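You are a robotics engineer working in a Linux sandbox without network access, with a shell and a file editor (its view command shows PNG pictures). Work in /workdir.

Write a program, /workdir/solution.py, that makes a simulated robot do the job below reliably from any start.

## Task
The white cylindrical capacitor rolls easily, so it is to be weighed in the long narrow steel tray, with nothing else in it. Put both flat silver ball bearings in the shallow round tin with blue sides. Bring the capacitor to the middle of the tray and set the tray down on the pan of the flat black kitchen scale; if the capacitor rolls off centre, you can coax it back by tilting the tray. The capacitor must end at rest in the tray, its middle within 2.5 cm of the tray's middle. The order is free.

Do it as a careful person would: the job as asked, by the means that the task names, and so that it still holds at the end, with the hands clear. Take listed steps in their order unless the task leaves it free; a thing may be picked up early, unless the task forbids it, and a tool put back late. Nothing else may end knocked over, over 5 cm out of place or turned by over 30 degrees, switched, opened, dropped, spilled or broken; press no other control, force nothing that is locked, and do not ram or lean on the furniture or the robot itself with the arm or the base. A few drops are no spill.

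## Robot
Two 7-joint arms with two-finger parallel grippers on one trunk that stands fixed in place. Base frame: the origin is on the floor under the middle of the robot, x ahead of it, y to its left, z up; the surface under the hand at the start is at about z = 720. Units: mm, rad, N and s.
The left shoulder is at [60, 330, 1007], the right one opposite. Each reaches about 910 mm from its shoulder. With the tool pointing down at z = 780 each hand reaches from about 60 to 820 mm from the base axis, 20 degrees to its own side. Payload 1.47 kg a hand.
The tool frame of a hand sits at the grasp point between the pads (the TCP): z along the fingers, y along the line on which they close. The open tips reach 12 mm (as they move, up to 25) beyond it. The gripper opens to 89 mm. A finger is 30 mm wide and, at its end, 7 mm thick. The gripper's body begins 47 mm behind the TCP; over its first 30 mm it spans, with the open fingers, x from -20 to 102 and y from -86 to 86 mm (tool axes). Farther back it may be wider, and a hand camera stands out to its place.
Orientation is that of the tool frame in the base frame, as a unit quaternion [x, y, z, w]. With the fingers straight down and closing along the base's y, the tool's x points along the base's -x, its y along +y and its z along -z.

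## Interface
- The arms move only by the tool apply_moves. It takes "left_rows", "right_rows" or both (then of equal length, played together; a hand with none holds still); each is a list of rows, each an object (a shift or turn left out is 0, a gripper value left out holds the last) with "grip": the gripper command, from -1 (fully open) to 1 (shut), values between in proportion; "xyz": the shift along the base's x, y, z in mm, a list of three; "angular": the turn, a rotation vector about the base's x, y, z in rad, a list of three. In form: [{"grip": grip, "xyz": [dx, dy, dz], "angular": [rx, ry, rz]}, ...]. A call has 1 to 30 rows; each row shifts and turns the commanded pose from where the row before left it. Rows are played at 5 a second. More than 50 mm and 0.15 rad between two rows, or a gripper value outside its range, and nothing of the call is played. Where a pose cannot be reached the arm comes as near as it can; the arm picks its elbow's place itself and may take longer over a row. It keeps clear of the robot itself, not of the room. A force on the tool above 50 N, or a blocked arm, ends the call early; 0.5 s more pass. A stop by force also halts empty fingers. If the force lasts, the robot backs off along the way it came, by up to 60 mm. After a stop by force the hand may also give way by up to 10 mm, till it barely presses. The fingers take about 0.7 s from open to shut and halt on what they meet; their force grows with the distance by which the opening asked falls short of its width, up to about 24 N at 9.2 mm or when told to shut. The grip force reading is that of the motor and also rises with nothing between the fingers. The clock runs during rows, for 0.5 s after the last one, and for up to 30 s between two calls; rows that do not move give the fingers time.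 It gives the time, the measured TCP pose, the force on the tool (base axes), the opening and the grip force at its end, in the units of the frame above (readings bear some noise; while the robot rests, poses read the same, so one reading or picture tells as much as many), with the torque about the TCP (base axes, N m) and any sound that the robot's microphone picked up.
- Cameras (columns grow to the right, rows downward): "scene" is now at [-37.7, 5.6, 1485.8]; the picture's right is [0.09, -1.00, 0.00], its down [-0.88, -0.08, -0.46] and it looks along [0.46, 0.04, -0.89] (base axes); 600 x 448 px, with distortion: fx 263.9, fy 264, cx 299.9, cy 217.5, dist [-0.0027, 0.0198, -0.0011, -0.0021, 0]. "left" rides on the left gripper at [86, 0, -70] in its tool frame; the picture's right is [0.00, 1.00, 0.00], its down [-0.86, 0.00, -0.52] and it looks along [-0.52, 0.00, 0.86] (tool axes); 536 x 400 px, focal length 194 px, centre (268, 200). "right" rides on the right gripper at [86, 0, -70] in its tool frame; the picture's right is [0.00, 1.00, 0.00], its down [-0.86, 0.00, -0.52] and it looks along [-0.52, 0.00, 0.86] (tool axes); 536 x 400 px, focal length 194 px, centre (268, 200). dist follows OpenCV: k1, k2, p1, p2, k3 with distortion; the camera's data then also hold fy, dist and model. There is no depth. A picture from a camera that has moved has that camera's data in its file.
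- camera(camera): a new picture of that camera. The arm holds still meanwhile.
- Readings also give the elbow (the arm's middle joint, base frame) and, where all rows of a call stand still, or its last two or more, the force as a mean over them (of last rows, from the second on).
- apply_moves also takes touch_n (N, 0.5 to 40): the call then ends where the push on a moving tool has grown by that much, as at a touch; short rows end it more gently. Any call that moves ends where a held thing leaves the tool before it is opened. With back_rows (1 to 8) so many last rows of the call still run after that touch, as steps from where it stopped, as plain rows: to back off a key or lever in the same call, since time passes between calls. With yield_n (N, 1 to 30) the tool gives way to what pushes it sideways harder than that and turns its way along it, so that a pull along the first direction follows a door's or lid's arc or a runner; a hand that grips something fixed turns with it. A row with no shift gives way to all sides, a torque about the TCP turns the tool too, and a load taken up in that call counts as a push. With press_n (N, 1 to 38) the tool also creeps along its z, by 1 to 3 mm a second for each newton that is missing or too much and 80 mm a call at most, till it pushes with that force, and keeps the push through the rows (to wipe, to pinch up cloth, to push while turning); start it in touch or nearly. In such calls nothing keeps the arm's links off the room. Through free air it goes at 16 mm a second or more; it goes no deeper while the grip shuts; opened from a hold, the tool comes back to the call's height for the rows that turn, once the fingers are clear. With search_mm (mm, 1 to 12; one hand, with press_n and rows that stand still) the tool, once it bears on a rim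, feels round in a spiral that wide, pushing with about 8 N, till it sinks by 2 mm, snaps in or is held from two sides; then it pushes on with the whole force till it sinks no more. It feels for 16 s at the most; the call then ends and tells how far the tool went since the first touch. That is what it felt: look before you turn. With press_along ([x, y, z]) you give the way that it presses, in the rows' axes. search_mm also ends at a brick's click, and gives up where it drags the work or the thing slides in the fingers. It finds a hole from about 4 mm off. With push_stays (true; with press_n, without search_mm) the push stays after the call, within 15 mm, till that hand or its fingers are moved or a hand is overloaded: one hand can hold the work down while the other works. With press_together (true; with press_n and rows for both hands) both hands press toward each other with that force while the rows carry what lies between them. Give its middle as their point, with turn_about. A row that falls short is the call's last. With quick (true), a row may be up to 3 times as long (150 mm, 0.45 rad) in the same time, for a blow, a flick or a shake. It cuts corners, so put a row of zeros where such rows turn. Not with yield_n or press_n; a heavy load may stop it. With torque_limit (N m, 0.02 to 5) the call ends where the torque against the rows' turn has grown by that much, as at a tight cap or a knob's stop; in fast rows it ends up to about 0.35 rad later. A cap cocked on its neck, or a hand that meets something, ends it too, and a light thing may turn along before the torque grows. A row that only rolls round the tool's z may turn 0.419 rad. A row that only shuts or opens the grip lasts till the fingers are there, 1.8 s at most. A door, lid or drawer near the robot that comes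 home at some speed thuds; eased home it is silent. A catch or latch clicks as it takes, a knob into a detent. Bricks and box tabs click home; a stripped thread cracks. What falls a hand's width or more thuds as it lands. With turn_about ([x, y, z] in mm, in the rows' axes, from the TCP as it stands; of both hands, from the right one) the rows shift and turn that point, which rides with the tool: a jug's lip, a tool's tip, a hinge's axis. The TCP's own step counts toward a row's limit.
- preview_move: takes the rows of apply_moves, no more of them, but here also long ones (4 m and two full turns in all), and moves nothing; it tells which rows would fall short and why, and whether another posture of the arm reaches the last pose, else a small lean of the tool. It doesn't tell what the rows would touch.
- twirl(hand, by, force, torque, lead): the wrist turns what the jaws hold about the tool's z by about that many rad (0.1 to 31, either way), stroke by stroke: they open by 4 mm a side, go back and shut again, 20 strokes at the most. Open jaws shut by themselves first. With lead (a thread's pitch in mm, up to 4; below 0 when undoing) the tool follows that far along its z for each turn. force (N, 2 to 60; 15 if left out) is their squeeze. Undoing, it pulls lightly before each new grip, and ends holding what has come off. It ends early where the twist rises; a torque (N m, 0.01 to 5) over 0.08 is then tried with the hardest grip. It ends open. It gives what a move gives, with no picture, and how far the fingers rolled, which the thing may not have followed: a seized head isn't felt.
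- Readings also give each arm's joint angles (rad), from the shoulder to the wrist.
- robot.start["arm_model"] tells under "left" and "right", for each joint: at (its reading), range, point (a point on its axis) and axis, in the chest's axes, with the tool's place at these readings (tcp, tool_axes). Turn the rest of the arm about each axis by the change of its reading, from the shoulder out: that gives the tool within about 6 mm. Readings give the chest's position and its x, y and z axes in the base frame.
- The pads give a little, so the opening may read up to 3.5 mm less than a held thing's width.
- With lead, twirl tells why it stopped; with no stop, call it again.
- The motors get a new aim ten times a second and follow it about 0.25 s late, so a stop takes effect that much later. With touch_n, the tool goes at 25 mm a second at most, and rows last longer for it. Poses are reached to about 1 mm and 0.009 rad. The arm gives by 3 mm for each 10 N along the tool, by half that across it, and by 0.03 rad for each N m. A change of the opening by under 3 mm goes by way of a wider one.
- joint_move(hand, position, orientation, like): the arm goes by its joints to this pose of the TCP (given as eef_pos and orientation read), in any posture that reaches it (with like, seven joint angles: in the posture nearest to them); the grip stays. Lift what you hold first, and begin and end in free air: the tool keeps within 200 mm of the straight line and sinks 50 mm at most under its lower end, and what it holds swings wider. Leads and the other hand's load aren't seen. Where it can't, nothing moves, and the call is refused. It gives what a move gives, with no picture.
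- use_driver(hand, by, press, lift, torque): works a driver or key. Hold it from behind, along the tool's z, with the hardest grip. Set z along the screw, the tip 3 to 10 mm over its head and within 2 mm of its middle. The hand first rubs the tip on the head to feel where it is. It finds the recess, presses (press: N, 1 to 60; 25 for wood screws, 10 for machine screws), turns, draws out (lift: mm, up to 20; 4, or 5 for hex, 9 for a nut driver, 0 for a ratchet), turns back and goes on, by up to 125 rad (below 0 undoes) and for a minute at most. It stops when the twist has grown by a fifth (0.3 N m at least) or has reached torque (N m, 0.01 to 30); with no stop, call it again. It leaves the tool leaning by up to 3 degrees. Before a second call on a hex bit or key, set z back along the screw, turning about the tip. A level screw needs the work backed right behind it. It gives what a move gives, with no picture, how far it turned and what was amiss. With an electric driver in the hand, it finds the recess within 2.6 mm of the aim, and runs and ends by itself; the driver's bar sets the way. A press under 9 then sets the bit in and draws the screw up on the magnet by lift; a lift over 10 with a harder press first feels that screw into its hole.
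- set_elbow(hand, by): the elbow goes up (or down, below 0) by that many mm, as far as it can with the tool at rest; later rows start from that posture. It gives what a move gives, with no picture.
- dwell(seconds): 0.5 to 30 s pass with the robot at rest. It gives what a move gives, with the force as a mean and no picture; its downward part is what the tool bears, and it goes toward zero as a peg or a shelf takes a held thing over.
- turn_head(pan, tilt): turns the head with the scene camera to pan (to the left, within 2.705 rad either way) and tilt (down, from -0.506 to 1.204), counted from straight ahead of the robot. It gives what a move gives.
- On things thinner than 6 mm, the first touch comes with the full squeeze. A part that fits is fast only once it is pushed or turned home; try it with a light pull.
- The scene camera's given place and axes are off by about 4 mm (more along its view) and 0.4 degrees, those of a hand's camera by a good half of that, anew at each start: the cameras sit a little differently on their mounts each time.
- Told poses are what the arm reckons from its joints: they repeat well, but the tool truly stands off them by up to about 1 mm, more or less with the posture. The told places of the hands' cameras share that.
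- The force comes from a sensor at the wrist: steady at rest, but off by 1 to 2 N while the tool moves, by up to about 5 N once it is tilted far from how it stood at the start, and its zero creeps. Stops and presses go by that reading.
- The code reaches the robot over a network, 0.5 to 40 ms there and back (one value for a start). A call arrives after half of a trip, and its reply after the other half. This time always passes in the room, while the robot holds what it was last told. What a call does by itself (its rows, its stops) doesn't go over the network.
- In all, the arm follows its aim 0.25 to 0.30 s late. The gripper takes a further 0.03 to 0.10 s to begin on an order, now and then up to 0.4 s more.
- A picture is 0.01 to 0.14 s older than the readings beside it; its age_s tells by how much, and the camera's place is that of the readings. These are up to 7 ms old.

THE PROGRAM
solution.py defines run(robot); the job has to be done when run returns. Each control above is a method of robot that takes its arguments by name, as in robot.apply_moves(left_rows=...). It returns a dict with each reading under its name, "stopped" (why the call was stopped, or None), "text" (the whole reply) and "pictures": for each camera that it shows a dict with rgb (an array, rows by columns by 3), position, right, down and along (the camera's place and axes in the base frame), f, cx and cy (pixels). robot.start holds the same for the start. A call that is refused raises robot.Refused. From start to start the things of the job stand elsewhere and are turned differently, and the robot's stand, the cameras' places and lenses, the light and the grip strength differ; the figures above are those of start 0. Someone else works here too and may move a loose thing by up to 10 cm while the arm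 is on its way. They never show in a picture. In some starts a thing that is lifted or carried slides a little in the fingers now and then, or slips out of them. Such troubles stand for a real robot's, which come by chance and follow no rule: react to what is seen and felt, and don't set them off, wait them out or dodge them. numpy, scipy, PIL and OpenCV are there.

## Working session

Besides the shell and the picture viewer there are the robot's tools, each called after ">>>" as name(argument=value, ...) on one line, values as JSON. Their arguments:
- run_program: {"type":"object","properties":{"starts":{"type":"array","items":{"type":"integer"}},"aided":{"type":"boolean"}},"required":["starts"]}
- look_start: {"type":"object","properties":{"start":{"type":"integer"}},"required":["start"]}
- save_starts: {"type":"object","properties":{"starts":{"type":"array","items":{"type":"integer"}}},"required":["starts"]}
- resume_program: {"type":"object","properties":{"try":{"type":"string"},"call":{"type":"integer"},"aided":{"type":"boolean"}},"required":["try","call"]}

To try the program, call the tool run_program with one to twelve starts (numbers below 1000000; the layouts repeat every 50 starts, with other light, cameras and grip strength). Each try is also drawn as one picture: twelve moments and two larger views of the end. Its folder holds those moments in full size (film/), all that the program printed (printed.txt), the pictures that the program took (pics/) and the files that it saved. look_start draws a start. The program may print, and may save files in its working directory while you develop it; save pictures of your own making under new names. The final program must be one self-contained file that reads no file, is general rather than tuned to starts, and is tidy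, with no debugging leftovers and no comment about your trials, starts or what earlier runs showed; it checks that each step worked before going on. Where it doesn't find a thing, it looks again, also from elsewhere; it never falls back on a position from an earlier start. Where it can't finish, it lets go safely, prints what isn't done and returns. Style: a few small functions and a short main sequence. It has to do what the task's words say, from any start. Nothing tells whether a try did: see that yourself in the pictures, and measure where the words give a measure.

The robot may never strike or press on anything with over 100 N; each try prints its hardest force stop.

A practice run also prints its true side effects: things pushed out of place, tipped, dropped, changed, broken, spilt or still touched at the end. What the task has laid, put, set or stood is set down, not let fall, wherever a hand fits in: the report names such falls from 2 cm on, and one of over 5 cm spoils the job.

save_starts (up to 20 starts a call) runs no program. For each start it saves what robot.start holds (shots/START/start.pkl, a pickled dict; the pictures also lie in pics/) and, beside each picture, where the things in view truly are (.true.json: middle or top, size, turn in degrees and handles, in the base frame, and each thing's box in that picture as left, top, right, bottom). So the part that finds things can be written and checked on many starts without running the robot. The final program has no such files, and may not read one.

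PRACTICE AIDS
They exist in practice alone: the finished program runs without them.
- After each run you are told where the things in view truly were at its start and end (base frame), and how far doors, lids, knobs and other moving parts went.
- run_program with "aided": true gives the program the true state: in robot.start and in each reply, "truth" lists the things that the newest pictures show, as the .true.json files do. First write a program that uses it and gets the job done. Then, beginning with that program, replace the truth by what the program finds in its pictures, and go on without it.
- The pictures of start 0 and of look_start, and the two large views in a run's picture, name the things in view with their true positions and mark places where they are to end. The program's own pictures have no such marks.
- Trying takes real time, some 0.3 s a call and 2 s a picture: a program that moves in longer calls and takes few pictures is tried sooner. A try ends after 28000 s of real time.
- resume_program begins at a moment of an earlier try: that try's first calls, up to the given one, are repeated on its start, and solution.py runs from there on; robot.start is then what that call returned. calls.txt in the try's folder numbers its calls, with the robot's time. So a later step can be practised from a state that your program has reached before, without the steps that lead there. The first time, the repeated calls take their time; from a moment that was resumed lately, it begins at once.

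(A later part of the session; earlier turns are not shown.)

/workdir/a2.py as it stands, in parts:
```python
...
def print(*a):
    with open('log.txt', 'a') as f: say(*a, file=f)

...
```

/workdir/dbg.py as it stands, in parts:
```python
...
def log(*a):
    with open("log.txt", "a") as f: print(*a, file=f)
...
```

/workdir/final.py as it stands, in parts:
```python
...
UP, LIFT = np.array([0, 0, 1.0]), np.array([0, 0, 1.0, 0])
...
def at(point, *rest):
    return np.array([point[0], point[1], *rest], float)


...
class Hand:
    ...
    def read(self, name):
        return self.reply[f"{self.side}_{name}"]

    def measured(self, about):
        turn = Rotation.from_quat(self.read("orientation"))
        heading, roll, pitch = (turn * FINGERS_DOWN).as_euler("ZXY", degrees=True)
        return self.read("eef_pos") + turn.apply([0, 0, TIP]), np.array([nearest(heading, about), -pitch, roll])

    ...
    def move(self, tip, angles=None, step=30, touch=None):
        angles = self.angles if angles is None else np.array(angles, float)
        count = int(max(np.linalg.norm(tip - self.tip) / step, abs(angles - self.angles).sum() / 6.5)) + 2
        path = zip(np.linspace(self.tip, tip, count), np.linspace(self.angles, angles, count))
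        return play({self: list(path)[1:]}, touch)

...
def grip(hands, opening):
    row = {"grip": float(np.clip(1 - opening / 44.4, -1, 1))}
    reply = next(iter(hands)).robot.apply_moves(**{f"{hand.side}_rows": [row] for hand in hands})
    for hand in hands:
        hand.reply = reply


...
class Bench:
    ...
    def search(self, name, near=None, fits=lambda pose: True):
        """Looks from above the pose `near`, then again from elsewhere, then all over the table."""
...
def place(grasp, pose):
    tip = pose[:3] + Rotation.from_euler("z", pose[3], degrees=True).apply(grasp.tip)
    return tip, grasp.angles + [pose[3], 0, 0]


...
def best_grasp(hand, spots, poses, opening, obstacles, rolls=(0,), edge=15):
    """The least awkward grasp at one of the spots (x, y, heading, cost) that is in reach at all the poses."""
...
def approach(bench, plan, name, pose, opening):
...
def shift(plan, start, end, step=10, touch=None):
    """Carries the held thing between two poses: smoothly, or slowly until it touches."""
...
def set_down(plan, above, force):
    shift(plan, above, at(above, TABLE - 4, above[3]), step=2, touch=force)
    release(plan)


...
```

>>> resume_program(try="015_start56", call=147, aided=true)

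```text
start 56: the program ran to its end; ended at 298 s after 24 calls; force stops 0; side effects: none; picture: runs/019_start56/film.png
truly, at the start (base frame, mm): ball bearing middle [770.0, 100.0, 727.0], turned 90.0 degrees; shallow liner tin middle [550.0, 157.0, 731.0], turned 164.0 degrees; ball bearing middle [770.0, 40.0, 727.0], turned 90.0 degrees; new fan capacitor middle [761.0, 221.0, 734.0], turned 90.0 degrees; steel iron tray top [770.0, 120.0, 722.0], turned 90.0 degrees; steel iron tray middle [770.0, 120.0, 727.0], turned 90.0 degrees; kitchen scale pan top [752.0, -170.0, 738.0], turned 90.0 degrees; motor shell middle [370.0, -110.0, 734.0], turned 90.0 degrees; steel varnish cup middle [585.0, -130.0, 751.0], turned 90.0 degrees; open varnish tin middle [585.0, -240.0, 763.0], turned 90.0 degrees; rewound round stator middle [370.0, 30.0, 738.0], turned 90.0 degrees; fan rotor middle [370.0, 269.0, 743.0], turned 90.0 degrees; paint brush middle [370.0, -350.0, 728.0], turned -180.0 degrees; wiping rag middle [584.0, 23.0, 723.0], its own corners [[645.0, -40.0, 723.0], [634.0, 88.0, 723.0], [526.0, 85.0, 724.0], [537.0, -43.0, 723.0]], 100% lying open; fibre slot wedge middle [558.0, 239.0, 721.0], turned 104.0 degrees; fibre slot wedge middle [577.0, 235.0, 721.0], turned 96.0 degrees
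truly, at the end (base frame, mm): ball bearing middle [541.0, 140.0, 729.0], turned 162.0 degrees; shallow liner tin middle [550.0, 157.0, 731.0], turned 164.0 degrees; ball bearing middle [560.0, 170.0, 729.0], turned -18.0 degrees; new fan capacitor middle [759.0, -172.0, 753.0], turned 101.0 degrees; steel iron tray top [753.0, -170.0, 740.0], turned 100.0 degrees; steel iron tray middle [753.0, -170.0, 745.0], turned 100.0 degrees; kitchen scale pan top [752.0, -170.0, 738.0], turned 90.0 degrees; pressboard terminal plate middle [760.0, -370.0, 722.0], turned 90.0 degrees; steel varnish cup middle [585.0, -130.0, 751.0], turned 90.0 degrees; kitchen scale middle [770.0, -170.0, 729.0], turned 90.0 degrees; wiping rag middle [584.0, 23.0, 723.0], its own corners [[645.0, -40.0, 723.0], [634.0, 88.0, 723.0], [526.0, 85.0, 724.0], [537.0, -43.0, 723.0]], 100% lying open; open varnish tin middle [585.0, -240.0, 763.0], turned 90.0 degrees; kitchen scale tare button middle [856.0, -115.0, 739.0], slid to -0.0 (shut 0.0, open 2.0); fibre slot wedge middle [615.0, 235.0, 721.0], turned 80.0 degrees; fibre slot wedge middle [596.0, 239.0, 721.0], turned 88.0 degrees; fibre slot wedge middle [577.0, 235.0, 721.0], turned 96.0 degrees
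truly, parts that move: kitchen scale tare button slides from 0 (shut) to 2 (open) mm: -0 at the start, -0 to -0 on the way, -0 at the end
start [772. 120. 720.  89.] 0 [-2.  2.] [([-1.0, -0.0, 0.0], [0.06, -0.13, 0.02]), ([0.0, 0.0, 0.0], [-0.04, 0.03, 0.0])]
Y=0 seized [772. 121. 720.  89.] 0 [-3.  2.] [([-1.0, 1.0, 1.0], [0.2, 0.09, 0.06]), ([1.0, -0.0, 1.0], [-0.03, -0.01, -0.14])]
lifted [772. 120. 748.  89.] 0 [-3.  1.] [([0.0, 1.0, -3.0], [-0.05, 0.01, 0.0]), ([0.0, -0.0, -2.0], [-0.01, 0.2, -0.03])]
carried [ 752. -170.  748.  100.] 0 [-3. -5.] [([1.0, 2.0, -4.0], [0.1, 0.08, 0.29]), ([-0.0, -1.0, -1.0], [-0.07, 0.14, 0.0])]
down [ 753. -170.  738.  100.] 0 [-3. -6.] [([1.0, 1.0, -2.0], [0.16, 0.07, 0.28]), ([-1.0, -0.0, -1.0], [-0.06, 0.04, -0.02])]
released [ 753. -170.  738.  100.] 0 [-3. -6.] [([-0.0, 0.0, -1.0], [-0.05, -0.04, 0.0]), ([0.0, 0.0, 1.0], [-0.01, 0.09, 0.0])]
```

```bash
cd /workdir && (cat final.py e9.py; echo "YS=[-22]") > solution.py
```

```text
(no output)
```

>>> resume_program(try="015_start56", call=147, aided=true)

```text
start 56: the program ran to its end; ended at 297 s after 24 calls; force stops 0; side effects: none; picture: runs/020_start56/film.png
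truly, at the start (base frame, mm): ball bearing middle [770.0, 100.0, 727.0], turned 90.0 degrees; shallow liner tin middle [550.0, 157.0, 731.0], turned 164.0 degrees; ball bearing middle [770.0, 40.0, 727.0], turned 90.0 degrees; new fan capacitor middle [761.0, 221.0, 734.0], turned 90.0 degrees; steel iron tray top [770.0, 120.0, 722.0], turned 90.0 degrees; steel iron tray middle [770.0, 120.0, 727.0], turned 90.0 degrees; kitchen scale pan top [752.0, -170.0, 738.0], turned 90.0 degrees; motor shell middle [370.0, -110.0, 734.0], turned 90.0 degrees; steel varnish cup middle [585.0, -130.0, 751.0], turned 90.0 degrees; open varnish tin middle [585.0, -240.0, 763.0], turned 90.0 degrees; rewound round stator middle [370.0, 30.0, 738.0], turned 90.0 degrees; fan rotor middle [370.0, 269.0, 743.0], turned 90.0 degrees; paint brush middle [370.0, -350.0, 728.0], turned -180.0 degrees; wiping rag middle [584.0, 23.0, 723.0], its own corners [[645.0, -40.0, 723.0], [634.0, 88.0, 723.0], [526.0, 85.0, 724.0], [537.0, -43.0, 723.0]], 100% lying open; fibre slot wedge middle [558.0, 239.0, 721.0], turned 104.0 degrees; fibre slot wedge middle [577.0, 235.0, 721.0], turned 96.0 degrees
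truly, at the end (base frame, mm): ball bearing middle [541.0, 140.0, 729.0], turned 162.0 degrees; shallow liner tin middle [550.0, 157.0, 731.0], turned 164.0 degrees; ball bearing middle [560.0, 170.0, 729.0], turned -18.0 degrees; new fan capacitor middle [775.0, -168.0, 753.0], turned 101.0 degrees; steel iron tray top [752.0, -170.0, 740.0], turned 100.0 degrees; steel iron tray middle [752.0, -170.0, 745.0], turned 100.0 degrees; kitchen scale pan top [752.0, -170.0, 738.0], turned 90.0 degrees; pressboard terminal plate middle [760.0, -370.0, 722.0], turned 90.0 degrees; steel varnish cup middle [585.0, -130.0, 751.0], turned 90.0 degrees; kitchen scale middle [770.0, -170.0, 729.0], turned 90.0 degrees; wiping rag middle [584.0, 23.0, 723.0], its own corners [[645.0, -40.0, 723.0], [634.0, 88.0, 723.0], [526.0, 85.0, 724.0], [537.0, -43.0, 723.0]], 100% lying open; kitchen scale tare button middle [856.0, -115.0, 739.0], slid to -0.0 (shut 0.0, open 2.0); open varnish tin middle [585.0, -240.0, 763.0], turned 90.0 degrees; fibre slot wedge middle [615.0, 235.0, 721.0], turned 80.0 degrees; fibre slot wedge middle [596.0, 239.0, 721.0], turned 88.0 degrees; fibre slot wedge middle [577.0, 235.0, 721.0], turned 96.0 degrees
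truly, parts that move: kitchen scale tare button slides from 0 (shut) to 2 (open) mm: -0 at the start, -0 to -0 on the way, -0 at the end; vice jaw slides from 0 (shut) to 80 (open) mm: 0 at the start, 0 to 0 on the way, 0 at the end
start [772. 120. 720.  89.] 0 [-2.  2.] [([-1.0, -0.0, 0.0], [0.06, -0.13, 0.02]), ([0.0, 0.0, 0.0], [-0.04, 0.03, 0.0])]
Y=-22 seized [773. 120. 720.  89.] 0 [-2.  3.] [([1.0, 1.0, 0.0], [0.02, 0.09, -0.07]), ([1.0, -1.0, 0.0], [-0.09, 0.06, 0.0])]
lifted [772. 120. 748.  89.] 0 [-3.  2.] [([0.0, -1.0, -2.0], [-0.03, 0.0, -0.02]), ([0.0, 1.0, -2.0], [-0.03, 0.15, 0.01])]
carried [ 751. -169.  748.  100.] 0 [ -2. -14.] [([2.0, -2.0, -4.0], [0.15, 0.03, 0.09]), ([-2.0, 3.0, -1.0], [-0.05, 0.17, 0.04])]
down [ 752. -170.  738.  100.] 0 [ -2. -23.] [([1.0, -1.0, -2.0], [-0.06, 0.03, 0.0]), ([-0.0, 2.0, -2.0], [-0.04, 0.08, 0.03])]
released [ 752. -170.  738.  100.] 0 [ -2. -23.] [([-0.0, -0.0, -0.0], [0.0, -0.07, 0.01]), ([0.0, 0.0, 1.0], [-0.04, 0.09, -0.02])]
```

```bash
cd /workdir && cat final.py dbg.py > solution.py && cat > rep.py <<'E'
import sys,glob,re
for d in sorted(glob.glob(f'runs/{sys.argv[1]}_*'),key=lambda x:int(x.split('start')[1])):
    L=open(d+'/log.txt').read().split('\n'); print('==',d[5:],L[-2], 'nudges',sum('  nudge' in l for l in L),'slides',sum(l.startswith('slide') for l in L),'capgrasps',sum('confirm capacitor' in l for l in L))
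    seen=set()
    for i,l in enumerate(L):
        m=re.search(r'err ([\d.]+)',l); k=re.search(r'#\d+\+(\d+)',l)
        if 'TROUBLE' in l or 'SHORT' in l or 'UNSEEN' in l or m and float(m[1])>(8 if 'scale' in l else 5.4) or k and int(k[1])>1 and i>14:
            key=re.sub(r'[-\d.]+','',l)[:40]
            if key not in seen or 'TROUBLE' in l and len(seen)<8: print(' ',i,l.strip()[:200]); seen.add(key); seen.add(i)
E
```

```text
(no output)
```

>>> run_program(starts=[50,53,63,66,69,76], aided=true)

```text
start 50: the program ran to its end; ended at 359 s after 211 calls; force stops 0; side effects: none; picture: runs/021_start50/film.png
truly, at the start (base frame, mm): ball bearing middle [736.0, 115.0, 727.0], turned 93.0 degrees; shallow liner tin middle [449.0, 164.0, 731.0], turned 82.0 degrees; ball bearing middle [739.0, 55.0, 727.0], turned 93.0 degrees; new fan capacitor middle [721.0, 236.0, 734.0], turned 93.0 degrees; steel iron tray top [735.0, 135.0, 722.0], turned 93.0 degrees; steel iron tray middle [735.0, 135.0, 727.0], turned 93.0 degrees; kitchen scale pan top [702.0, -170.0, 738.0], turned 90.0 degrees; steel varnish cup middle [535.0, -130.0, 751.0], turned 90.0 degrees; fibre slot wedge middle [508.0, 239.0, 721.0], turned 104.0 degrees; open varnish tin middle [535.0, -240.0, 763.0], turned 90.0 degrees; fan rotor middle [320.0, 269.0, 743.0], turned 90.0 degrees; fibre slot wedge middle [546.0, 239.0, 721.0], turned 88.0 degrees; motor shell middle [320.0, -110.0, 734.0], turned 90.0 degrees; insulation film square middle [507.0, 378.0, 720.0], its own corners [[522.0, 372.0, 720.0], [514.0, 393.0, 720.0], [492.0, 385.0, 720.0], [500.0, 363.0, 720.0]], 100% lying open; insulation film square middle [545.0, 370.0, 720.0], its own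 corners [[550.0, 354.0, 720.0], [561.0, 374.0, 720.0], [540.0, 386.0, 720.0], [529.0, 366.0, 720.0]], 100% lying open; insulation film square middle [507.0, 414.0, 720.0], its own corners [[523.0, 413.0, 720.0], [509.0, 431.0, 720.0], [490.0, 416.0, 720.0], [504.0, 398.0, 720.0]], 100% lying open
truly, at the end (base frame, mm): ball bearing middle [439.0, 146.0, 729.0], turned 162.0 degrees; shallow liner tin middle [450.0, 162.0, 731.0], turned 81.0 degrees; ball bearing middle [462.0, 176.0, 729.0], turned -22.0 degrees; new fan capacitor middle [702.0, -166.0, 753.0], turned 90.0 degrees; steel iron tray top [700.0, -169.0, 740.0], turned 90.0 degrees; steel iron tray middle [700.0, -169.0, 745.0], turned 90.0 degrees; kitchen scale pan top [702.0, -170.0, 738.0], turned 90.0 degrees; insulation film square middle [545.0, 406.0, 720.0], its own corners [[554.0, 392.0, 720.0], [559.0, 415.0, 720.0], [536.0, 420.0, 720.0], [531.0, 398.0, 720.0]], 100% lying open; insulation film square middle [545.0, 370.0, 720.0], its own corners [[550.0, 354.0, 720.0], [561.0, 374.0, 720.0], [540.0, 386.0, 720.0], [529.0, 366.0, 720.0]], 100% lying open; insulation film square middle [545.0, 442.0, 720.0], its own corners [[558.0, 432.0, 720.0], [556.0, 455.0, 720.0], [532.0, 453.0, 720.0], [534.0, 430.0, 720.0]], 100% lying open; insulation film square middle [507.0, 414.0, 720.0], its own corners [[523.0, 413.0, 720.0], [509.0, 431.0, 720.0], [490.0, 416.0, 720.0], [504.0, 398.0, 720.0]], 100% lying open; insulation film square middle [507.0, 378.0, 720.0], its own corners [[522.0, 372.0, 720.0], [514.0, 393.0, 720.0], [492.0, 385.0, 720.0], [500.0, 363.0, 720.0]], 100% lying open; insulation film square middle [507.0, 450.0, 720.0], its own corners [[523.0, 453.0, 720.0], [504.0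, 467.0, 720.0], [491.0, 447.0, 720.0], [509.0, 434.0, 720.0]], 100% lying open; open varnish tin middle [535.0, -240.0, 763.0], turned 90.0 degrees; pressboard terminal plate middle [710.0, -370.0, 722.0], turned 90.0 degrees; small motor rotor middle [731.0, 504.0, 740.0], turned 152.0 degrees
truly, parts that move: kitchen scale tare button slides from 0 (shut) to 2 (open) mm: -0 at the start, -0 to -0 on the way, -0 at the end
Done.

start 53: the program ran to its end; ended at 400 s after 239 calls; force stops 0; side effects: none; picture: runs/021_start53/film.png
truly, at the start (base frame, mm): ball bearing middle [802.0, 69.0, 727.0], turned 93.0 degrees; shallow liner tin middle [630.0, 112.0, 731.0], turned 160.0 degrees; ball bearing middle [805.0, 9.0, 727.0], turned 93.0 degrees; new fan capacitor middle [788.0, 190.0, 734.0], turned 93.0 degrees; steel iron tray top [801.0, 89.0, 722.0], turned 93.0 degrees; steel iron tray middle [801.0, 89.0, 727.0], turned 93.0 degrees; kitchen scale pan top [752.0, -220.0, 738.0], turned 90.0 degrees; motor shell middle [370.0, -160.0, 734.0], turned 90.0 degrees; fan rotor middle [370.0, 219.0, 743.0], turned 90.0 degrees; steel varnish cup middle [585.0, -180.0, 751.0], turned 90.0 degrees; insulation film square middle [557.0, 328.0, 720.0], its own corners [[572.0, 322.0, 720.0], [564.0, 343.0, 720.0], [542.0, 335.0, 720.0], [550.0, 313.0, 720.0]], 100% lying open; insulation film square middle [557.0, 364.0, 720.0], its own corners [[573.0, 363.0, 720.0], [559.0, 381.0, 720.0], [540.0, 366.0, 720.0], [554.0, 348.0, 720.0]], 100% lying open; open varnish tin middle [585.0, -290.0, 763.0], turned 90.0 degrees; insulation film square middle [595.0, 320.0, 720.0], its own corners [[600.0, 304.0, 720.0], [611.0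, 324.0, 720.0], [590.0, 336.0, 720.0], [579.0, 316.0, 720.0]], 100% lying open; rewound round stator middle [370.0, -20.0, 738.0], turned 90.0 degrees; fibre slot wedge middle [558.0, 189.0, 721.0], turned 104.0 degrees
truly, at the end (base frame, mm): ball bearing middle [622.0, 92.0, 729.0], turned 165.0 degrees; shallow liner tin middle [630.0, 109.0, 731.0], turned 159.0 degrees; ball bearing middle [639.0, 125.0, 729.0], turned 7.0 degrees; new fan capacitor middle [758.0, -222.0, 753.0], turned 109.0 degrees; steel iron tray top [753.0, -220.0, 740.0], turned 110.0 degrees; steel iron tray middle [753.0, -220.0, 745.0], turned 110.0 degrees; kitchen scale pan top [752.0, -220.0, 738.0], turned 90.0 degrees; open varnish tin middle [585.0, -290.0, 763.0], turned 90.0 degrees; insulation film square middle [595.0, 392.0, 720.0], its own corners [[608.0, 382.0, 720.0], [606.0, 405.0, 720.0], [582.0, 403.0, 720.0], [584.0, 380.0, 720.0]], 100% lying open; insulation film square middle [557.0, 400.0, 720.0], its own corners [[573.0, 403.0, 720.0], [554.0, 417.0, 720.0], [541.0, 397.0, 720.0], [559.0, 384.0, 720.0]], 100% lying open; insulation film square middle [595.0, 356.0, 720.0], its own corners [[604.0, 342.0, 720.0], [609.0, 365.0, 720.0], [586.0, 370.0, 720.0], [581.0, 348.0, 720.0]], 100% lying open; insulation film square middle [557.0, 364.0, 720.0], its own corners [[573.0, 363.0, 720.0], [559.0, 381.0, 720.0], [540.0, 366.0, 720.0], [554.0, 348.0, 720.0]], 100% lying open; insulation film square middle [557.0, 328.0, 720.0], its own corners [[572.0, 322.0, 720.0], [564.0, 343.0, 720.0], [542.0, 335.0, 720.0], [550.0, 313.0, 720.0]], 100% lying open; insulation film square middle [595.0, 320.0, 720.0], its own corners [[600.0, 304.0, 720.0], [611.0, 324.0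, 720.0], [590.0, 336.0, 720.0], [579.0, 316.0, 720.0]], 100% lying open; bearing cup middle [665.0, 528.0, 728.0], turned 90.0 degrees; pressboard terminal plate middle [760.0, -420.0, 722.0], turned 90.0 degrees
truly, parts that move: kitchen scale tare button slides from 0 (shut) to 2 (open) mm: -0 at the start, -0 to -0 on the way, -0 at the end
Done.

start 63: the program ran to its end; ended at 456 s after 269 calls; force stops 0; side effects: none; picture: runs/021_start63/film.png
truly, at the start (base frame, mm): ball bearing middle [799.0, 65.0, 727.0], turned 141.0 degrees; shallow liner tin middle [566.0, 97.0, 731.0], turned 105.0 degrees; ball bearing middle [845.0, 28.0, 727.0], turned 141.0 degrees; new fan capacitor middle [699.0, 135.0, 734.0], turned 141.0 degrees; steel iron tray top [783.0, 78.0, 722.0], turned 141.0 degrees; steel iron tray middle [783.0, 78.0, 727.0], turned 141.0 degrees; kitchen scale pan top [702.0, -220.0, 738.0], turned 90.0 degrees; steel varnish cup middle [535.0, -180.0, 751.0], turned 90.0 degrees; motor shell middle [320.0, -160.0, 734.0], turned 90.0 degrees; wiping rag middle [534.0, -27.0, 723.0], its own corners [[595.0, -91.0, 723.0], [584.0, 38.0, 723.0], [476.0, 35.0, 724.0], [487.0, -94.0, 723.0]], 100% lying open; open varnish tin middle [535.0, -290.0, 763.0], turned 90.0 degrees; rewound round stator middle [320.0, -20.0, 738.0], turned 90.0 degrees; fan rotor middle [320.0, 219.0, 743.0], turned 90.0 degrees; fibre slot wedge middle [508.0, 189.0, 721.0], turned 104.0 degrees; fibre slot wedge middle [527.0, 185.0, 721.0], turned 96.0 degrees; insulation film square middle [507.0, 328.0, 720.0], its own corners [[522.0, 322.0, 720.0], [514.0, 343.0, 720.0], [492.0, 334.0, 720.0], [500.0, 313.0, 720.0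]], 100% lying open
truly, at the end (base frame, mm): ball bearing middle [556.0, 78.0, 729.0], turned -152.0 degrees; shallow liner tin middle [565.0, 94.0, 731.0], turned 104.0 degrees; ball bearing middle [573.0, 109.0, 729.0], turned -62.0 degrees; new fan capacitor middle [701.0, -216.0, 753.0], turned 98.0 degrees; steel iron tray top [702.0, -218.0, 740.0], turned 99.0 degrees; steel iron tray middle [702.0, -218.0, 745.0], turned 99.0 degrees; kitchen scale pan top [702.0, -220.0, 738.0], turned 90.0 degrees; open varnish tin middle [535.0, -290.0, 763.0], turned 90.0 degrees; insulation film square middle [545.0, 392.0, 720.0], its own corners [[558.0, 381.0, 720.0], [556.0, 404.0, 720.0], [532.0, 403.0, 720.0], [534.0, 380.0, 720.0]], 100% lying open; insulation film square middle [545.0, 356.0, 720.0], its own corners [[554.0, 342.0, 720.0], [559.0, 365.0, 720.0], [536.0, 370.0, 720.0], [531.0, 348.0, 720.0]], 100% lying open; insulation film square middle [507.0, 400.0, 720.0], its own corners [[523.0, 403.0, 720.0], [504.0, 416.0, 720.0], [491.0, 397.0, 720.0], [510.0, 384.0, 720.0]], 100% lying open; insulation film square middle [507.0, 364.0, 720.0], its own corners [[524.0, 362.0, 720.0], [509.0, 380.0, 720.0], [490.0, 366.0, 720.0], [505.0, 348.0, 720.0]], 100% lying open; insulation film square middle [545.0, 320.0, 720.0], its own corners [[550.0, 304.0, 720.0], [561.0, 324.0, 720.0], [540.0, 336.0, 720.0], [529.0, 316.0, 720.0]], 100% lying open; insulation film square middle [507.0, 328.0, 720.0], its own corners [[522.0, 322.0, 720.0], [514.0, 343.0, 720.0], [492.0, 334.0, 720.0], [500.0, 313.0, 720.0]], 100% lying open; bearing cup middle [615.0, 528.0, 728.0], turned 90.0 degrees; pressboard terminal plate middle [710.0, -420.0, 722.0], turned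 90.0 degrees
truly, parts that move: kitchen scale tare button slides from 0 (shut) to 2 (open) mm: -0 at the start, -0 to -0 on the way, -0 at the end
bearings_in_tin: the tray is no longer where it was
Done.

start 66: the program ran to its end; ended at 426 s after 252 calls; force stops 0; side effects: none; picture: runs/021_start66/film.png
truly, at the start (base frame, mm): ball bearing middle [786.0, 68.0, 727.0], turned 51.0 degrees; shallow liner tin middle [606.0, 106.0, 731.0], turned -120.0 degrees; ball bearing middle [748.0, 21.0, 727.0], turned 51.0 degrees; new fan capacitor middle [856.0, 167.0, 734.0], turned 51.0 degrees; steel iron tray top [799.0, 83.0, 722.0], turned 51.0 degrees; steel iron tray middle [799.0, 83.0, 727.0], turned 51.0 degrees; kitchen scale pan top [752.0, -220.0, 738.0], turned 90.0 degrees; steel varnish cup middle [585.0, -180.0, 751.0], turned 90.0 degrees; open varnish tin middle [585.0, -290.0, 763.0], turned 90.0 degrees; fan rotor middle [370.0, 219.0, 743.0], turned 90.0 degrees; fibre slot wedge middle [558.0, 189.0, 721.0], turned 104.0 degrees; motor shell middle [370.0, -160.0, 734.0], turned 90.0 degrees; fibre slot wedge middle [577.0, 185.0, 721.0], turned 96.0 degrees; insulation film square middle [557.0, 328.0, 720.0], its own corners [[572.0, 322.0, 720.0], [564.0, 343.0, 720.0], [542.0, 335.0, 720.0], [550.0, 313.0, 720.0]], 100% lying open; fibre slot wedge middle [596.0, 189.0, 721.0], turned 88.0 degrees; wiping rag middle [584.0, -27.0, 723.0], its own corners [[645.0, -90.0, 723.0], [634.0, 38.0, 723.0], [526.0, 35.0, 724.0], [537.0, -93.0, 723.0]], 100% lying open
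truly, at the end (base frame, mm): ball bearing middle [598.0, 87.0, 729.0], turned 121.0 degrees; shallow liner tin middle [606.0, 104.0, 731.0], turned -120.0 degrees; ball bearing middle [614.0, 119.0, 729.0], turned -37.0 degrees; new fan capacitor middle [754.0, -216.0, 753.0], turned 110.0 degrees; steel iron tray top [753.0, -217.0, 740.0], turned 109.0 degrees; steel iron tray middle [753.0, -217.0, 745.0], turned 109.0 degrees; kitchen scale pan top [752.0, -220.0, 738.0], turned 90.0 degrees; open varnish tin middle [585.0, -290.0, 763.0], turned 90.0 degrees; insulation film square middle [595.0, 392.0, 720.0], its own corners [[608.0, 382.0, 720.0], [606.0, 405.0, 720.0], [582.0, 403.0, 720.0], [584.0, 380.0, 720.0]], 100% lying open; insulation film square middle [557.0, 400.0, 720.0], its own corners [[573.0, 403.0, 720.0], [554.0, 417.0, 720.0], [541.0, 397.0, 720.0], [559.0, 384.0, 720.0]], 100% lying open; insulation film square middle [595.0, 356.0, 720.0], its own corners [[604.0, 342.0, 720.0], [609.0, 365.0, 720.0], [586.0, 370.0, 720.0], [581.0, 348.0, 720.0]], 100% lying open; insulation film square middle [557.0, 364.0, 720.0], its own corners [[573.0, 363.0, 720.0], [559.0, 381.0, 720.0], [540.0, 366.0, 720.0], [554.0, 348.0, 720.0]], 100% lying open; insulation film square middle [557.0, 328.0, 720.0], its own corners [[572.0, 322.0, 720.0], [564.0, 343.0, 720.0], [542.0, 335.0, 720.0], [550.0, 313.0, 720.0]], 100% lying open; insulation film square middle [595.0, 320.0, 720.0], its own corners [[600.0, 304.0, 720.0], [611.0, 324.0, 720.0], [590.0, 336.0, 720.0], [579.0, 316.0, 720.0]], 100% lying open; bearing cup middle [665.0, 528.0, 728.0], turned 90.0 degrees; pressboard terminal plate middle [760.0, -420.0, 722.0], turned 90.0 degrees
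truly, parts that move: kitchen scale tare button slides from 0 (shut) to 2 (open) mm: -0 at the start, -0 to -0 on the way, -0 at the end; vice jaw slides from 0 (shut) to 80 (open) mm: 0 at the start, 0 to 0 on the way, 0 at the end
capacitor_in_middle: the fingers shut on [0.0] mm, not on 24.5
capacitor_in_middle: stopped in row 3 (right hand): the held thing left the tool; the commanded pose is now the measured one
Done.

start 69: the program ran to its end; ended at 355 s after 213 calls; force stops 0; side effects: none; picture: runs/021_start69/film.png
truly, at the start (base frame, mm): ball bearing middle [720.0, 50.0, 727.0], turned 90.0 degrees; shallow liner tin middle [417.0, 91.0, 731.0], turned 107.0 degrees; ball bearing middle [720.0, -10.0, 727.0], turned 90.0 degrees; new fan capacitor middle [711.0, 171.0, 734.0], turned 90.0 degrees; steel iron tray top [720.0, 70.0, 722.0], turned 90.0 degrees; steel iron tray middle [720.0, 70.0, 727.0], turned 90.0 degrees; kitchen scale pan top [702.0, -220.0, 738.0], turned 90.0 degrees; steel varnish cup middle [535.0, -180.0, 751.0], turned 90.0 degrees; open varnish tin middle [535.0, -290.0, 763.0], turned 90.0 degrees; fibre slot wedge middle [508.0, 189.0, 721.0], turned 104.0 degrees; fibre slot wedge middle [527.0, 185.0, 721.0], turned 96.0 degrees; fibre slot wedge middle [546.0, 189.0, 721.0], turned 88.0 degrees; fibre slot wedge middle [565.0, 185.0, 721.0], turned 80.0 degrees; insulation film square middle [507.0, 328.0, 720.0], its own corners [[522.0, 322.0, 720.0], [514.0, 343.0, 720.0], [492.0, 335.0, 720.0], [500.0, 313.0, 720.0]], 100% lying open; insulation film square middle [545.0, 320.0, 720.0], its own corners [[550.0, 304.0, 720.0], [561.0, 324.0, 720.0], [540.0, 336.0, 720.0], [529.0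, 316.0, 720.0]], 100% lying open; fan rotor middle [320.0, 219.0, 743.0], turned 90.0 degrees
truly, at the end (base frame, mm): ball bearing middle [405.0, 73.0, 729.0], turned 169.0 degrees; shallow liner tin middle [417.0, 88.0, 731.0], turned 107.0 degrees; ball bearing middle [429.0, 102.0, 729.0], turned -5.0 degrees; new fan capacitor middle [690.0, -217.0, 753.0], turned 90.0 degrees; steel iron tray top [701.0, -216.0, 740.0], turned 90.0 degrees; steel iron tray middle [701.0, -216.0, 745.0], turned 90.0 degrees; kitchen scale pan top [702.0, -220.0, 738.0], turned 90.0 degrees; open varnish tin middle [535.0, -290.0, 763.0], turned 90.0 degrees; insulation film square middle [545.0, 392.0, 720.0], its own corners [[558.0, 382.0, 720.0], [556.0, 405.0, 720.0], [532.0, 403.0, 720.0], [534.0, 380.0, 720.0]], 100% lying open; insulation film square middle [545.0, 356.0, 720.0], its own corners [[554.0, 342.0, 720.0], [559.0, 365.0, 720.0], [536.0, 370.0, 720.0], [531.0, 348.0, 720.0]], 100% lying open; insulation film square middle [507.0, 400.0, 720.0], its own corners [[523.0, 403.0, 720.0], [504.0, 417.0, 720.0], [491.0, 397.0, 720.0], [509.0, 384.0, 720.0]], 100% lying open; insulation film square middle [507.0, 364.0, 720.0], its own corners [[523.0, 363.0, 720.0], [509.0, 381.0, 720.0], [490.0, 366.0, 720.0], [504.0, 348.0, 720.0]], 100% lying open; insulation film square middle [545.0, 320.0, 720.0], its own corners [[550.0, 304.0, 720.0], [561.0, 324.0, 720.0], [540.0, 336.0, 720.0], [529.0, 316.0, 720.0]], 100% lying open; insulation film square middle [507.0, 328.0, 720.0], its own corners [[522.0, 322.0, 720.0], [514.0, 343.0, 720.0], [492.0, 335.0, 720.0], [500.0, 313.0, 720.0]], 100% lying open; bearing cup middle [615.0, 528.0, 728.0], turned 90.0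 degrees; pressboard terminal plate middle [710.0, -420.0, 722.0], turned 90.0 degrees
truly, parts that move: kitchen scale tare button slides from 0 (shut) to 2 (open) mm: -0 at the start, -0 to -0 on the way, -0 at the end
Done.

start 76: the program ran to its end; ended at 544 s after 318 calls; force stops 0; side effects: none; picture: runs/021_start76/film.png
truly, at the start (base frame, mm): ball bearing middle [791.0, 26.0, 727.0], turned 86.0 degrees; shallow liner tin middle [535.0, 60.0, 731.0], turned 90.0 degrees; ball bearing middle [786.0, -33.0, 727.0], turned 86.0 degrees; new fan capacitor middle [791.0, 148.0, 734.0], turned 86.0 degrees; steel iron tray top [792.0, 46.0, 722.0], turned 86.0 degrees; steel iron tray middle [792.0, 46.0, 727.0], turned 86.0 degrees; kitchen scale pan top [702.0, -270.0, 738.0], turned 90.0 degrees; steel varnish cup middle [535.0, -230.0, 751.0], turned 90.0 degrees; open varnish tin middle [535.0, -340.0, 763.0], turned 90.0 degrees; wiping rag middle [534.0, -77.0, 723.0], its own corners [[595.0, -140.0, 723.0], [584.0, -12.0, 723.0], [476.0, -15.0, 724.0], [487.0, -143.0, 723.0]], 100% lying open; fan rotor middle [320.0, 169.0, 743.0], turned 90.0 degrees; motor shell middle [320.0, -210.0, 734.0], turned 90.0 degrees; kitchen scale middle [720.0, -270.0, 729.0], turned 90.0 degrees; fibre slot wedge middle [508.0, 139.0, 721.0], turned 104.0 degrees; fibre slot wedge middle [527.0, 135.0, 721.0], turned 96.0 degrees; rewound round stator middle [320.0, -70.0, 738.0], turned 90.0 degrees
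truly, at the end (base frame, mm): ball bearing middle [525.0, 40.0, 729.0], turned 165.0 degrees; shallow liner tin middle [535.0, 55.0, 731.0], turned 90.0 degrees; ball bearing middle [544.0, 71.0, 729.0], turned -14.0 degrees; new fan capacitor middle [701.0, -265.0, 752.0], turned 100.0 degrees; steel iron tray top [701.0, -268.0, 740.0], turned 100.0 degrees; steel iron tray middle [701.0, -268.0, 745.0], turned 100.0 degrees; kitchen scale pan top [702.0, -270.0, 738.0], turned 90.0 degrees; open varnish tin middle [535.0, -340.0, 763.0], turned 90.0 degrees; bearing cup middle [615.0, 478.0, 728.0], turned 90.0 degrees; insulation film square middle [545.0, 342.0, 720.0], its own corners [[558.0, 332.0, 720.0], [556.0, 355.0, 720.0], [532.0, 353.0, 720.0], [534.0, 330.0, 720.0]], 100% lying open; insulation film square middle [507.0, 350.0, 720.0], its own corners [[523.0, 353.0, 720.0], [504.0, 367.0, 720.0], [491.0, 347.0, 720.0], [509.0, 334.0, 720.0]], 100% lying open; insulation film square middle [545.0, 306.0, 720.0], its own corners [[554.0, 292.0, 720.0], [559.0, 315.0, 720.0], [536.0, 320.0, 720.0], [531.0, 298.0, 720.0]], 100% lying open; insulation film square middle [507.0, 314.0, 720.0], its own corners [[523.0, 313.0, 720.0], [509.0, 331.0, 720.0], [490.0, 316.0, 720.0], [505.0, 298.0, 720.0]], 100% lying open; small motor rotor middle [731.0, 404.0, 740.0], turned 152.0 degrees; wooden tool handle middle [647.0, 536.0, 733.0], turned -168.0 degrees; pressboard terminal plate middle [710.0, -470.0, 722.0], turned 90.0 degrees
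truly, parts that move: kitchen scale tare button slides from 0 (shut) to 2 (open) mm: -0 at the start, -0 to -0 on the way, -0 at the end
tray_on_scale: stopped in row 13 (right hand): the held thing left the tool; the commanded pose is now the measured one
Done.
```

```bash
cd /workdir && cp final.py final_v2.py && python3 rep.py 021; echo; grep -B7 -A16 -m1 "shut on" runs/021_start66/log.txt | cut -c1-170; echo; grep -B3 -A9 -m1 "left the tool" runs/021_start76/log.txt | cut -c1-200
```

```text
== 021_start50 cpu 35 pictures 52 nudges 2 slides 0 capgrasps 1
== 021_start53 cpu 43 pictures 59 nudges 2 slides 1 capgrasps 1
  6 search tray #10+1 [803.5,83,720,-87.5] err 6.5
== 021_start63 cpu 46 pictures 64 nudges 2 slides 2 capgrasps 2
  31 TROUBLE slide_tray Trouble('the tray is no longer where it was')
== 021_start66 cpu 45 pictures 61 nudges 2 slides 1 capgrasps 2
  78 TROUBLE seize Trouble('the fingers shut on [0.0] mm, not on 24.5')
  81 TROUBLE capacitor_in_middle Trouble('stopped in row 3 (right hand): the held thing left the tool; the commanded pose is now the measured o
  84 SHORT right [752.5,-218.9,815] [-69.6,-0.2,5.7] [1.1,0.5,3.5] [0.3, 0.9, -0.2, 1.2, 0.2, 1.0, 1.3] []
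== 021_start69 cpu 36 pictures 53 nudges 2 slides 0 capgrasps 1
  40 search tray #31+1 [719.5,64.5,720,90] err 5.5
== 021_start76 cpu 60 pictures 75 nudges 2 slides 2 capgrasps 2
  69 TROUBLE tray_on_scale Trouble('stopped in row 13 (right hand): the held thing left the tool; the commanded pose is now the measured

      true 47 {'capacitor': '[782,-206,752,109,0]', 'tray': '[753,-217,745,109,0]'}
    search scale #47+1 [753,-219.5,720,0] err 1.1
    search tray #48+1 [754,-217,738,108.8] err 1.0
capacitor_in_middle t=363
    search tray #49+1 [754.5,-217,738,108.8] err 1.5
    search capacitor #50+1 [784.5,-205.6,738,110.1] err 2.6
    confirm capacitor #51 [784,-208.8,738,108.5] err 3.5
  TROUBLE seize Trouble('the fingers shut on [0.0] mm, not on 24.5')
let_go t=388
capacitor_in_middle t=388
  TROUBLE capacitor_in_middle Trouble('stopped in row 3 (right hand): the held thing left the tool; the commanded pose is now the measured o
let_go t=389
capacitor_in_middle t=389
    SHORT right [752.5,-218.9,815] [-69.6,-0.2,5.7] [1.1,0.5,3.5] [0.3, 0.9, -0.2, 1.2, 0.2, 1.0, 1.3] []
      true 52 {'capacitor': '[754,-216,753,110,0]'}
    search tray #52+1 [754,-217,738,108.8] err 1.0
    search capacitor #53+1 [756.3,-215.9,738,110.9] err 2.3
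    search capacitor #54+1 [756.2,-215.5,738,110.9] err 2.2
bearings_in_tin t=400
    search tin #55+1 [606,104.5,720,0] err 0.5
tray_on_scale t=406
    search scale #56+1 [753.5,-218.5,720,0] err 2.1
    search tray #57+1 [754.5,-217,738,108.8] err 1.5
capacitor_in_middle t=414

    search capacitor #43+1 [683.5,26,720,89] err 2.1
    confirm tray #45 [683.5,25,720,88.2] err 1.1
  seize left [105,44,8] [-92,18,-0] cost 22 dz 0.1 w 2.0 f 24.9 q [-0.2, 0.8, 0.6]; right [-129,0,3] [-2,-0,-0] cost 1 dz 0.6 w 2.0 f 25.1 q [0.4, 0.9, -0.1]
  TROUBLE tray_on_scale Trouble('stopped in row 13 (right hand): the held thing left the tool; the commanded pose is now the measured 
let_go t=348
  release left [641.5,64.3,729.6] w 2.0 fz 0.0
tray_on_scale t=355
      true 46 {'capacitor': '[717,-37,734,91,0]', 'tray': '[686,-39,727,91,0]'}
    search scale #46+1 [702.5,-267,720,0] err 3.0
    search tray #47+1 [686.5,-40.5,720,90.8] err 1.6
    search tray #48+1 [687,-40.5,720,90.8] err 1.8
capacitor_in_middle t=373
    search tray #49+1 [687,-40,720,90.8] err 1.4
```

```bash
cd /workdir && awk '$2>372 && $2<391' runs/021_start66/calls.txt | tr '\n' ';'; sed -n 26,40p runs/021_start63/log.txt | cut -c1-150
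cat > e10.py <<'E'

def run(robot):
    b=Bench(robot); h=b.right
    for x in b.hands: x.tip,x.angles=x.measured(0)
    def T(tag):
        r=robot.camera(camera="right"); tr={t["name"]:t for t in r["truth"] if "centre" in t}
        cv2.imwrite(f"p_{tag}.png",r["pictures"]["right"]["rgb"][...,::-1])
        print(tag,h.tip.round(1),h.angles.round(1),h.read("wrist_force"),h.read("opening"),tr.get("new fan capacitor",{}).get("centre"))
    T("a")
    print(h.move(at(h.tip,718),step=3,touch=3.5)); T("b")
    h.move(h.tip+UP); grip([h],0); T("c")
E
cat final.py e10.py > solution.py
```

```text
216 375.0 s apply_moves;217 375.1 s camera;218 376.5 s apply_moves;219 378.7 s apply_moves;220 383.5 s apply_moves;221 384.2 s apply_moves;222 385.5 s apply_moves;223 386.3 s apply_moves;224 387.5 s apply_moves;225 388.6 s apply_moves;226 389.8 s apply_moves;      true 22 {'bearing': '[556,78,729,0,0] [845,28,727,0,0]', 'tin': '[565,94,731,0,0]'}
    search tin #22+1 [566.5,93,720,0] err 1.8
    search tray #23+1 [783.5,77,720,141.5] err 1.1
    search bearing #24+1 [846.5,27,720,141.5] err 1.8
slide_tray t=159
    search tray #25+1 [783.5,77.5,720,141.5] err 0.7
  TROUBLE slide_tray Trouble('the tray is no longer where it was')
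let_go t=169
bearings_in_tin t=169
    search tin #27+1 [566,93.5,720,0] err 1.1
    search tray #28+1 [783.5,77,720,141.5] err 1.1
    search bearing #29+1 [846.5,27.5,720,141.5] err 1.6
slide_tray t=185
    search tray #30+1 [783.5,77.5,720,141.5] err 0.7
    confirm tray #31 [781.5,78,720,141.5] err 1.5
```

>>> resume_program(try="021_start66", call=221, aided=true)

```text
start 66: the program ran to its end; ended at 388 s after 6 calls; force stops 0; side effects: new capacitor is still touched; picture: runs/022_start66/film.png
truly, at the start (base frame, mm): ball bearing middle [786.0, 68.0, 727.0], turned 51.0 degrees; shallow liner tin middle [606.0, 106.0, 731.0], turned -120.0 degrees; ball bearing middle [748.0, 21.0, 727.0], turned 51.0 degrees; new fan capacitor middle [856.0, 167.0, 734.0], turned 51.0 degrees; steel iron tray top [799.0, 83.0, 722.0], turned 51.0 degrees; steel iron tray middle [799.0, 83.0, 727.0], turned 51.0 degrees; kitchen scale pan top [752.0, -220.0, 738.0], turned 90.0 degrees; steel varnish cup middle [585.0, -180.0, 751.0], turned 90.0 degrees; open varnish tin middle [585.0, -290.0, 763.0], turned 90.0 degrees; fan rotor middle [370.0, 219.0, 743.0], turned 90.0 degrees; fibre slot wedge middle [558.0, 189.0, 721.0], turned 104.0 degrees; motor shell middle [370.0, -160.0, 734.0], turned 90.0 degrees; fibre slot wedge middle [577.0, 185.0, 721.0], turned 96.0 degrees; insulation film square middle [557.0, 328.0, 720.0], its own corners [[572.0, 322.0, 720.0], [564.0, 343.0, 720.0], [542.0, 335.0, 720.0], [550.0, 313.0, 720.0]], 100% lying open; fibre slot wedge middle [596.0, 189.0, 721.0], turned 88.0 degrees; wiping rag middle [584.0, -27.0, 723.0], its own corners [[645.0, -90.0, 723.0], [634.0, 38.0, 723.0], [526.0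, 35.0, 724.0], [537.0, -93.0, 723.0]], 100% lying open
truly, at the end (base frame, mm): ball bearing middle [598.0, 87.0, 729.0], turned 121.0 degrees; shallow liner tin middle [606.0, 104.0, 731.0], turned -120.0 degrees; ball bearing middle [614.0, 119.0, 729.0], turned -37.0 degrees; new fan capacitor middle [758.0, -214.0, 752.0], turned 110.0 degrees; steel iron tray top [753.0, -217.0, 740.0], turned 109.0 degrees; steel iron tray middle [753.0, -217.0, 745.0], turned 109.0 degrees; kitchen scale pan top [752.0, -220.0, 738.0], turned 90.0 degrees; kitchen scale middle [770.0, -220.0, 729.0], turned 90.0 degrees; kitchen scale tare button middle [856.0, -165.0, 739.0], slid to -0.0 (shut 0.0, open 2.0); steel varnish cup middle [585.0, -180.0, 751.0], turned 90.0 degrees; open varnish tin middle [585.0, -290.0, 763.0], turned 90.0 degrees; pressboard terminal plate middle [760.0, -420.0, 722.0], turned 90.0 degrees; wiping rag middle [584.0, -27.0, 723.0], its own corners [[645.0, -90.0, 723.0], [634.0, 38.0, 723.0], [526.0, 35.0, 724.0], [537.0, -93.0, 723.0]], 100% lying open; insulation film square middle [595.0, 392.0, 720.0], its own corners [[608.0, 382.0, 720.0], [606.0, 405.0, 720.0], [582.0, 403.0, 720.0], [584.0, 380.0, 720.0]], 100% lying open; insulation film square middle [557.0, 400.0, 720.0], its own corners [[573.0, 403.0, 720.0], [554.0, 417.0, 720.0], [541.0, 397.0, 720.0], [559.0, 384.0, 720.0]], 100% lying open; insulation film square middle [595.0, 356.0, 720.0], its own corners [[604.0, 342.0, 720.0], [609.0, 365.0, 720.0], [586.0, 370.0, 720.0], [581.0, 348.0, 720.0]], 100% lying open
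truly, parts that move: kitchen scale tare button slides from 0 (shut) to 2 (open) mm: -0 at the start, -0 to -0 on the way, -0 at the end; vice jaw slides from 0 (shut) to 80 (open) mm: 0 at the start, 0 to 0 on the way, 0 at the end
a [ 754.5 -219.1  758.8] [-70.   -0.1   6.2] [0.3, 0.7, 2.9] 40.0 [767.0, -211.0, 752.0]
True
b [ 756.6 -218.4  758.7] [-70.   -0.1   6.2] [-0.2, 0.2, 0.1] 40.0 [762.0, -213.0, 752.0]
c [ 755.8 -218.5  759.1] [-70.   -0.1   6.2] [0.3, 0.6, 5.2] 0.0 [758.0, -214.0, 752.0]
```

```bash
cd /workdir && cat > e10.py <<'E'

def run(robot):
    b=Bench(robot); h=b.right
    for x in b.hands: x.tip,x.angles=x.measured(0)
    def T(tag):
        r=robot.camera(camera="right"); tr={t["name"]:t for t in r["truth"] if "centre" in t}
        cv2.imwrite(f"p_{tag}.png",r["pictures"]["right"]["rgb"][...,::-1]); c=tr.get("new fan capacitor",{})
        print(tag,h.tip.round(1),h.angles.round(1),h.read("wrist_force"),h.read("opening"),h.read("finger_force"),c.get("centre"),c.get("yaw"),c.get("size"),tr.get("steel iron tray",{}).get("centre"))
    b.confirm=lambda h,n,p:p
    tray=at((753,-217),738,109); rod=at((782,-206),738,109)
    g=best_grasp(h,[(0,y,hd,abs(y)) for y in (-8,0,8) for hd in (90,270)],[rod,tray],78,[("tray",tray)]); print(g)
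    plan={h:g}
    approach(b,plan,"capacitor",rod,78); T("a")
    tip,angles=place(g,rod)
    h.move(tip+35*UP,angles,step=15); print(h.move(tip-23*UP,angles,step=3,touch=3.5),tip); T("b")
    h.move(h.tip+6*UP); grip([h],0); T("c")
    above=shift(plan,rod,rod+8*LIFT,step=4); T("d")
    above=shift(plan,above,tray+8*LIFT,step=8); T("e")
    set_down(plan,above,2); T("f"); robot.dwell(seconds=3); T("g")
E
cat final.py e10.py > solution.py
```

```text
(no output)
```

>>> resume_program(try="021_start66", call=217, aided=true)

```text
start 66: the program ran to its end; ended at 401 s after 19 calls; force stops 0; side effects: none; picture: runs/023_start66/film.png
truly, at the start (base frame, mm): ball bearing middle [786.0, 68.0, 727.0], turned 51.0 degrees; shallow liner tin middle [606.0, 106.0, 731.0], turned -120.0 degrees; ball bearing middle [748.0, 21.0, 727.0], turned 51.0 degrees; new fan capacitor middle [856.0, 167.0, 734.0], turned 51.0 degrees; steel iron tray top [799.0, 83.0, 722.0], turned 51.0 degrees; steel iron tray middle [799.0, 83.0, 727.0], turned 51.0 degrees; kitchen scale pan top [752.0, -220.0, 738.0], turned 90.0 degrees; steel varnish cup middle [585.0, -180.0, 751.0], turned 90.0 degrees; open varnish tin middle [585.0, -290.0, 763.0], turned 90.0 degrees; fan rotor middle [370.0, 219.0, 743.0], turned 90.0 degrees; fibre slot wedge middle [558.0, 189.0, 721.0], turned 104.0 degrees; motor shell middle [370.0, -160.0, 734.0], turned 90.0 degrees; fibre slot wedge middle [577.0, 185.0, 721.0], turned 96.0 degrees; insulation film square middle [557.0, 328.0, 720.0], its own corners [[572.0, 322.0, 720.0], [564.0, 343.0, 720.0], [542.0, 335.0, 720.0], [550.0, 313.0, 720.0]], 100% lying open; fibre slot wedge middle [596.0, 189.0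, 721.0], turned 88.0 degrees; wiping rag middle [584.0, -27.0, 723.0], its own corners [[645.0, -90.0, 723.0], [634.0, 38.0, 723.0], [526.0, 35.0, 724.0], [537.0, -93.0, 723.0]], 100% lying open
truly, at the end (base frame, mm): ball bearing middle [598.0, 87.0, 729.0], turned 121.0 degrees; shallow liner tin middle [606.0, 104.0, 731.0], turned -120.0 degrees; ball bearing middle [614.0, 119.0, 729.0], turned -37.0 degrees; new fan capacitor middle [753.0, -217.0, 752.0], turned 109.0 degrees; steel iron tray top [753.0, -217.0, 740.0], turned 109.0 degrees; steel iron tray middle [753.0, -217.0, 745.0], turned 109.0 degrees; kitchen scale pan top [752.0, -220.0, 738.0], turned 90.0 degrees; kitchen scale middle [770.0, -220.0, 729.0], turned 90.0 degrees; kitchen scale tare button middle [856.0, -165.0, 739.0], slid to -0.0 (shut 0.0, open 2.0); steel varnish cup middle [585.0, -180.0, 751.0], turned 90.0 degrees; open varnish tin middle [585.0, -290.0, 763.0], turned 90.0 degrees; pressboard terminal plate middle [760.0, -420.0, 722.0], turned 90.0 degrees; insulation film square middle [595.0, 392.0, 720.0], its own corners [[608.0, 382.0, 720.0], [606.0, 405.0, 720.0], [582.0, 403.0, 720.0], [584.0, 380.0, 720.0]], 100% lying open; wiping rag middle [584.0, -27.0, 723.0], its own corners [[645.0, -90.0, 723.0], [634.0, 38.0, 723.0], [526.0, 35.0, 724.0], [537.0, -93.0, 723.0]], 100% lying open; insulation film square middle [557.0, 400.0, 720.0], its own corners [[573.0, 403.0, 720.0], [554.0, 417.0, 720.0], [541.0, 397.0, 720.0], [559.0, 384.0, 720.0]], 100% lying open; insulation film square middle [595.0, 356.0, 720.0], its own corners [[604.0, 342.0, 720.0], [609.0, 365.0, 720.0], [586.0, 370.0, 720.0], [581.0, 348.0, 720.0]], 100% lying open
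truly, parts that move: kitchen scale tare button slides from 0 (shut) to 2 (open) mm: -0 at the start, -0 to -0 on the way, -0 at the end; vice jaw slides from 0 (shut) to 80 (open) mm: 0 at the start, 0 to 0 on the way, 0 at the end
Grasp(cost=np.float64(31.657893017206057), tip=array([-2.22731406e-15,  6.28217157e+00,  4.56792695e+00]), angles=array([-90.,   6.,   0.]))
a [ 768.8 -210.9  817.1] [19.1  6.   0. ] [-0.1, 0.4, 0.2] 78.1 0.0 [782.0, -206.0, 752.0] 109.0 [52.0, 25.0, 25.0] [753.0, -217.0, 745.0]
True [ 776.06009009 -208.045275    742.56792695]
b [ 776.1 -208.5  732.8] [19.1  6.   0. ] [-0.2, 0.1, 0.5] 78.1 0.0 [782.0, -206.0, 753.0] 109.0 [52.0, 25.0, 25.0] [753.0, -217.0, 745.0]
c [ 776.  -208.6  738.6] [19.1  6.   0. ] [0.0, 0.2, 0.2] 51.8 27.9 [782.0, -207.0, 752.0] 109.0 [52.0, 25.0, 25.0] [753.0, -217.0, 745.0]
d [ 776.  -207.7  750.6] [19.1  6.   0. ] [-0.1, 0.1, -0.4] 51.8 27.7 [782.0, -205.0, 764.0] 109.0 [52.0, 25.0, 25.0] [753.0, -217.0, 745.0]
e [ 747.2 -219.   750.6] [19.1  6.   0. ] [-0.1, 0.2, -0.2] 51.8 28.2 [753.0, -217.0, 763.0] 109.0 [52.0, 25.0, 25.0] [753.0, -217.0, 745.0]
f [ 742.2 -221.2  794.1] [19.1  6.   0. ] [-0.1, 0.4, 0.2] 56.9 0.1 [753.0, -217.0, 752.0] 109.0 [52.0, 25.0, 25.0] [753.0, -217.0, 745.0]
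g [ 742.2 -221.2  794.1] [19.1  6.   0. ] [-0.1, 0.4, 0.2] 56.9 0.1 [753.0, -217.0, 752.0] 109.0 [52.0, 25.0, 25.0] [753.0, -217.0, 745.0]
```

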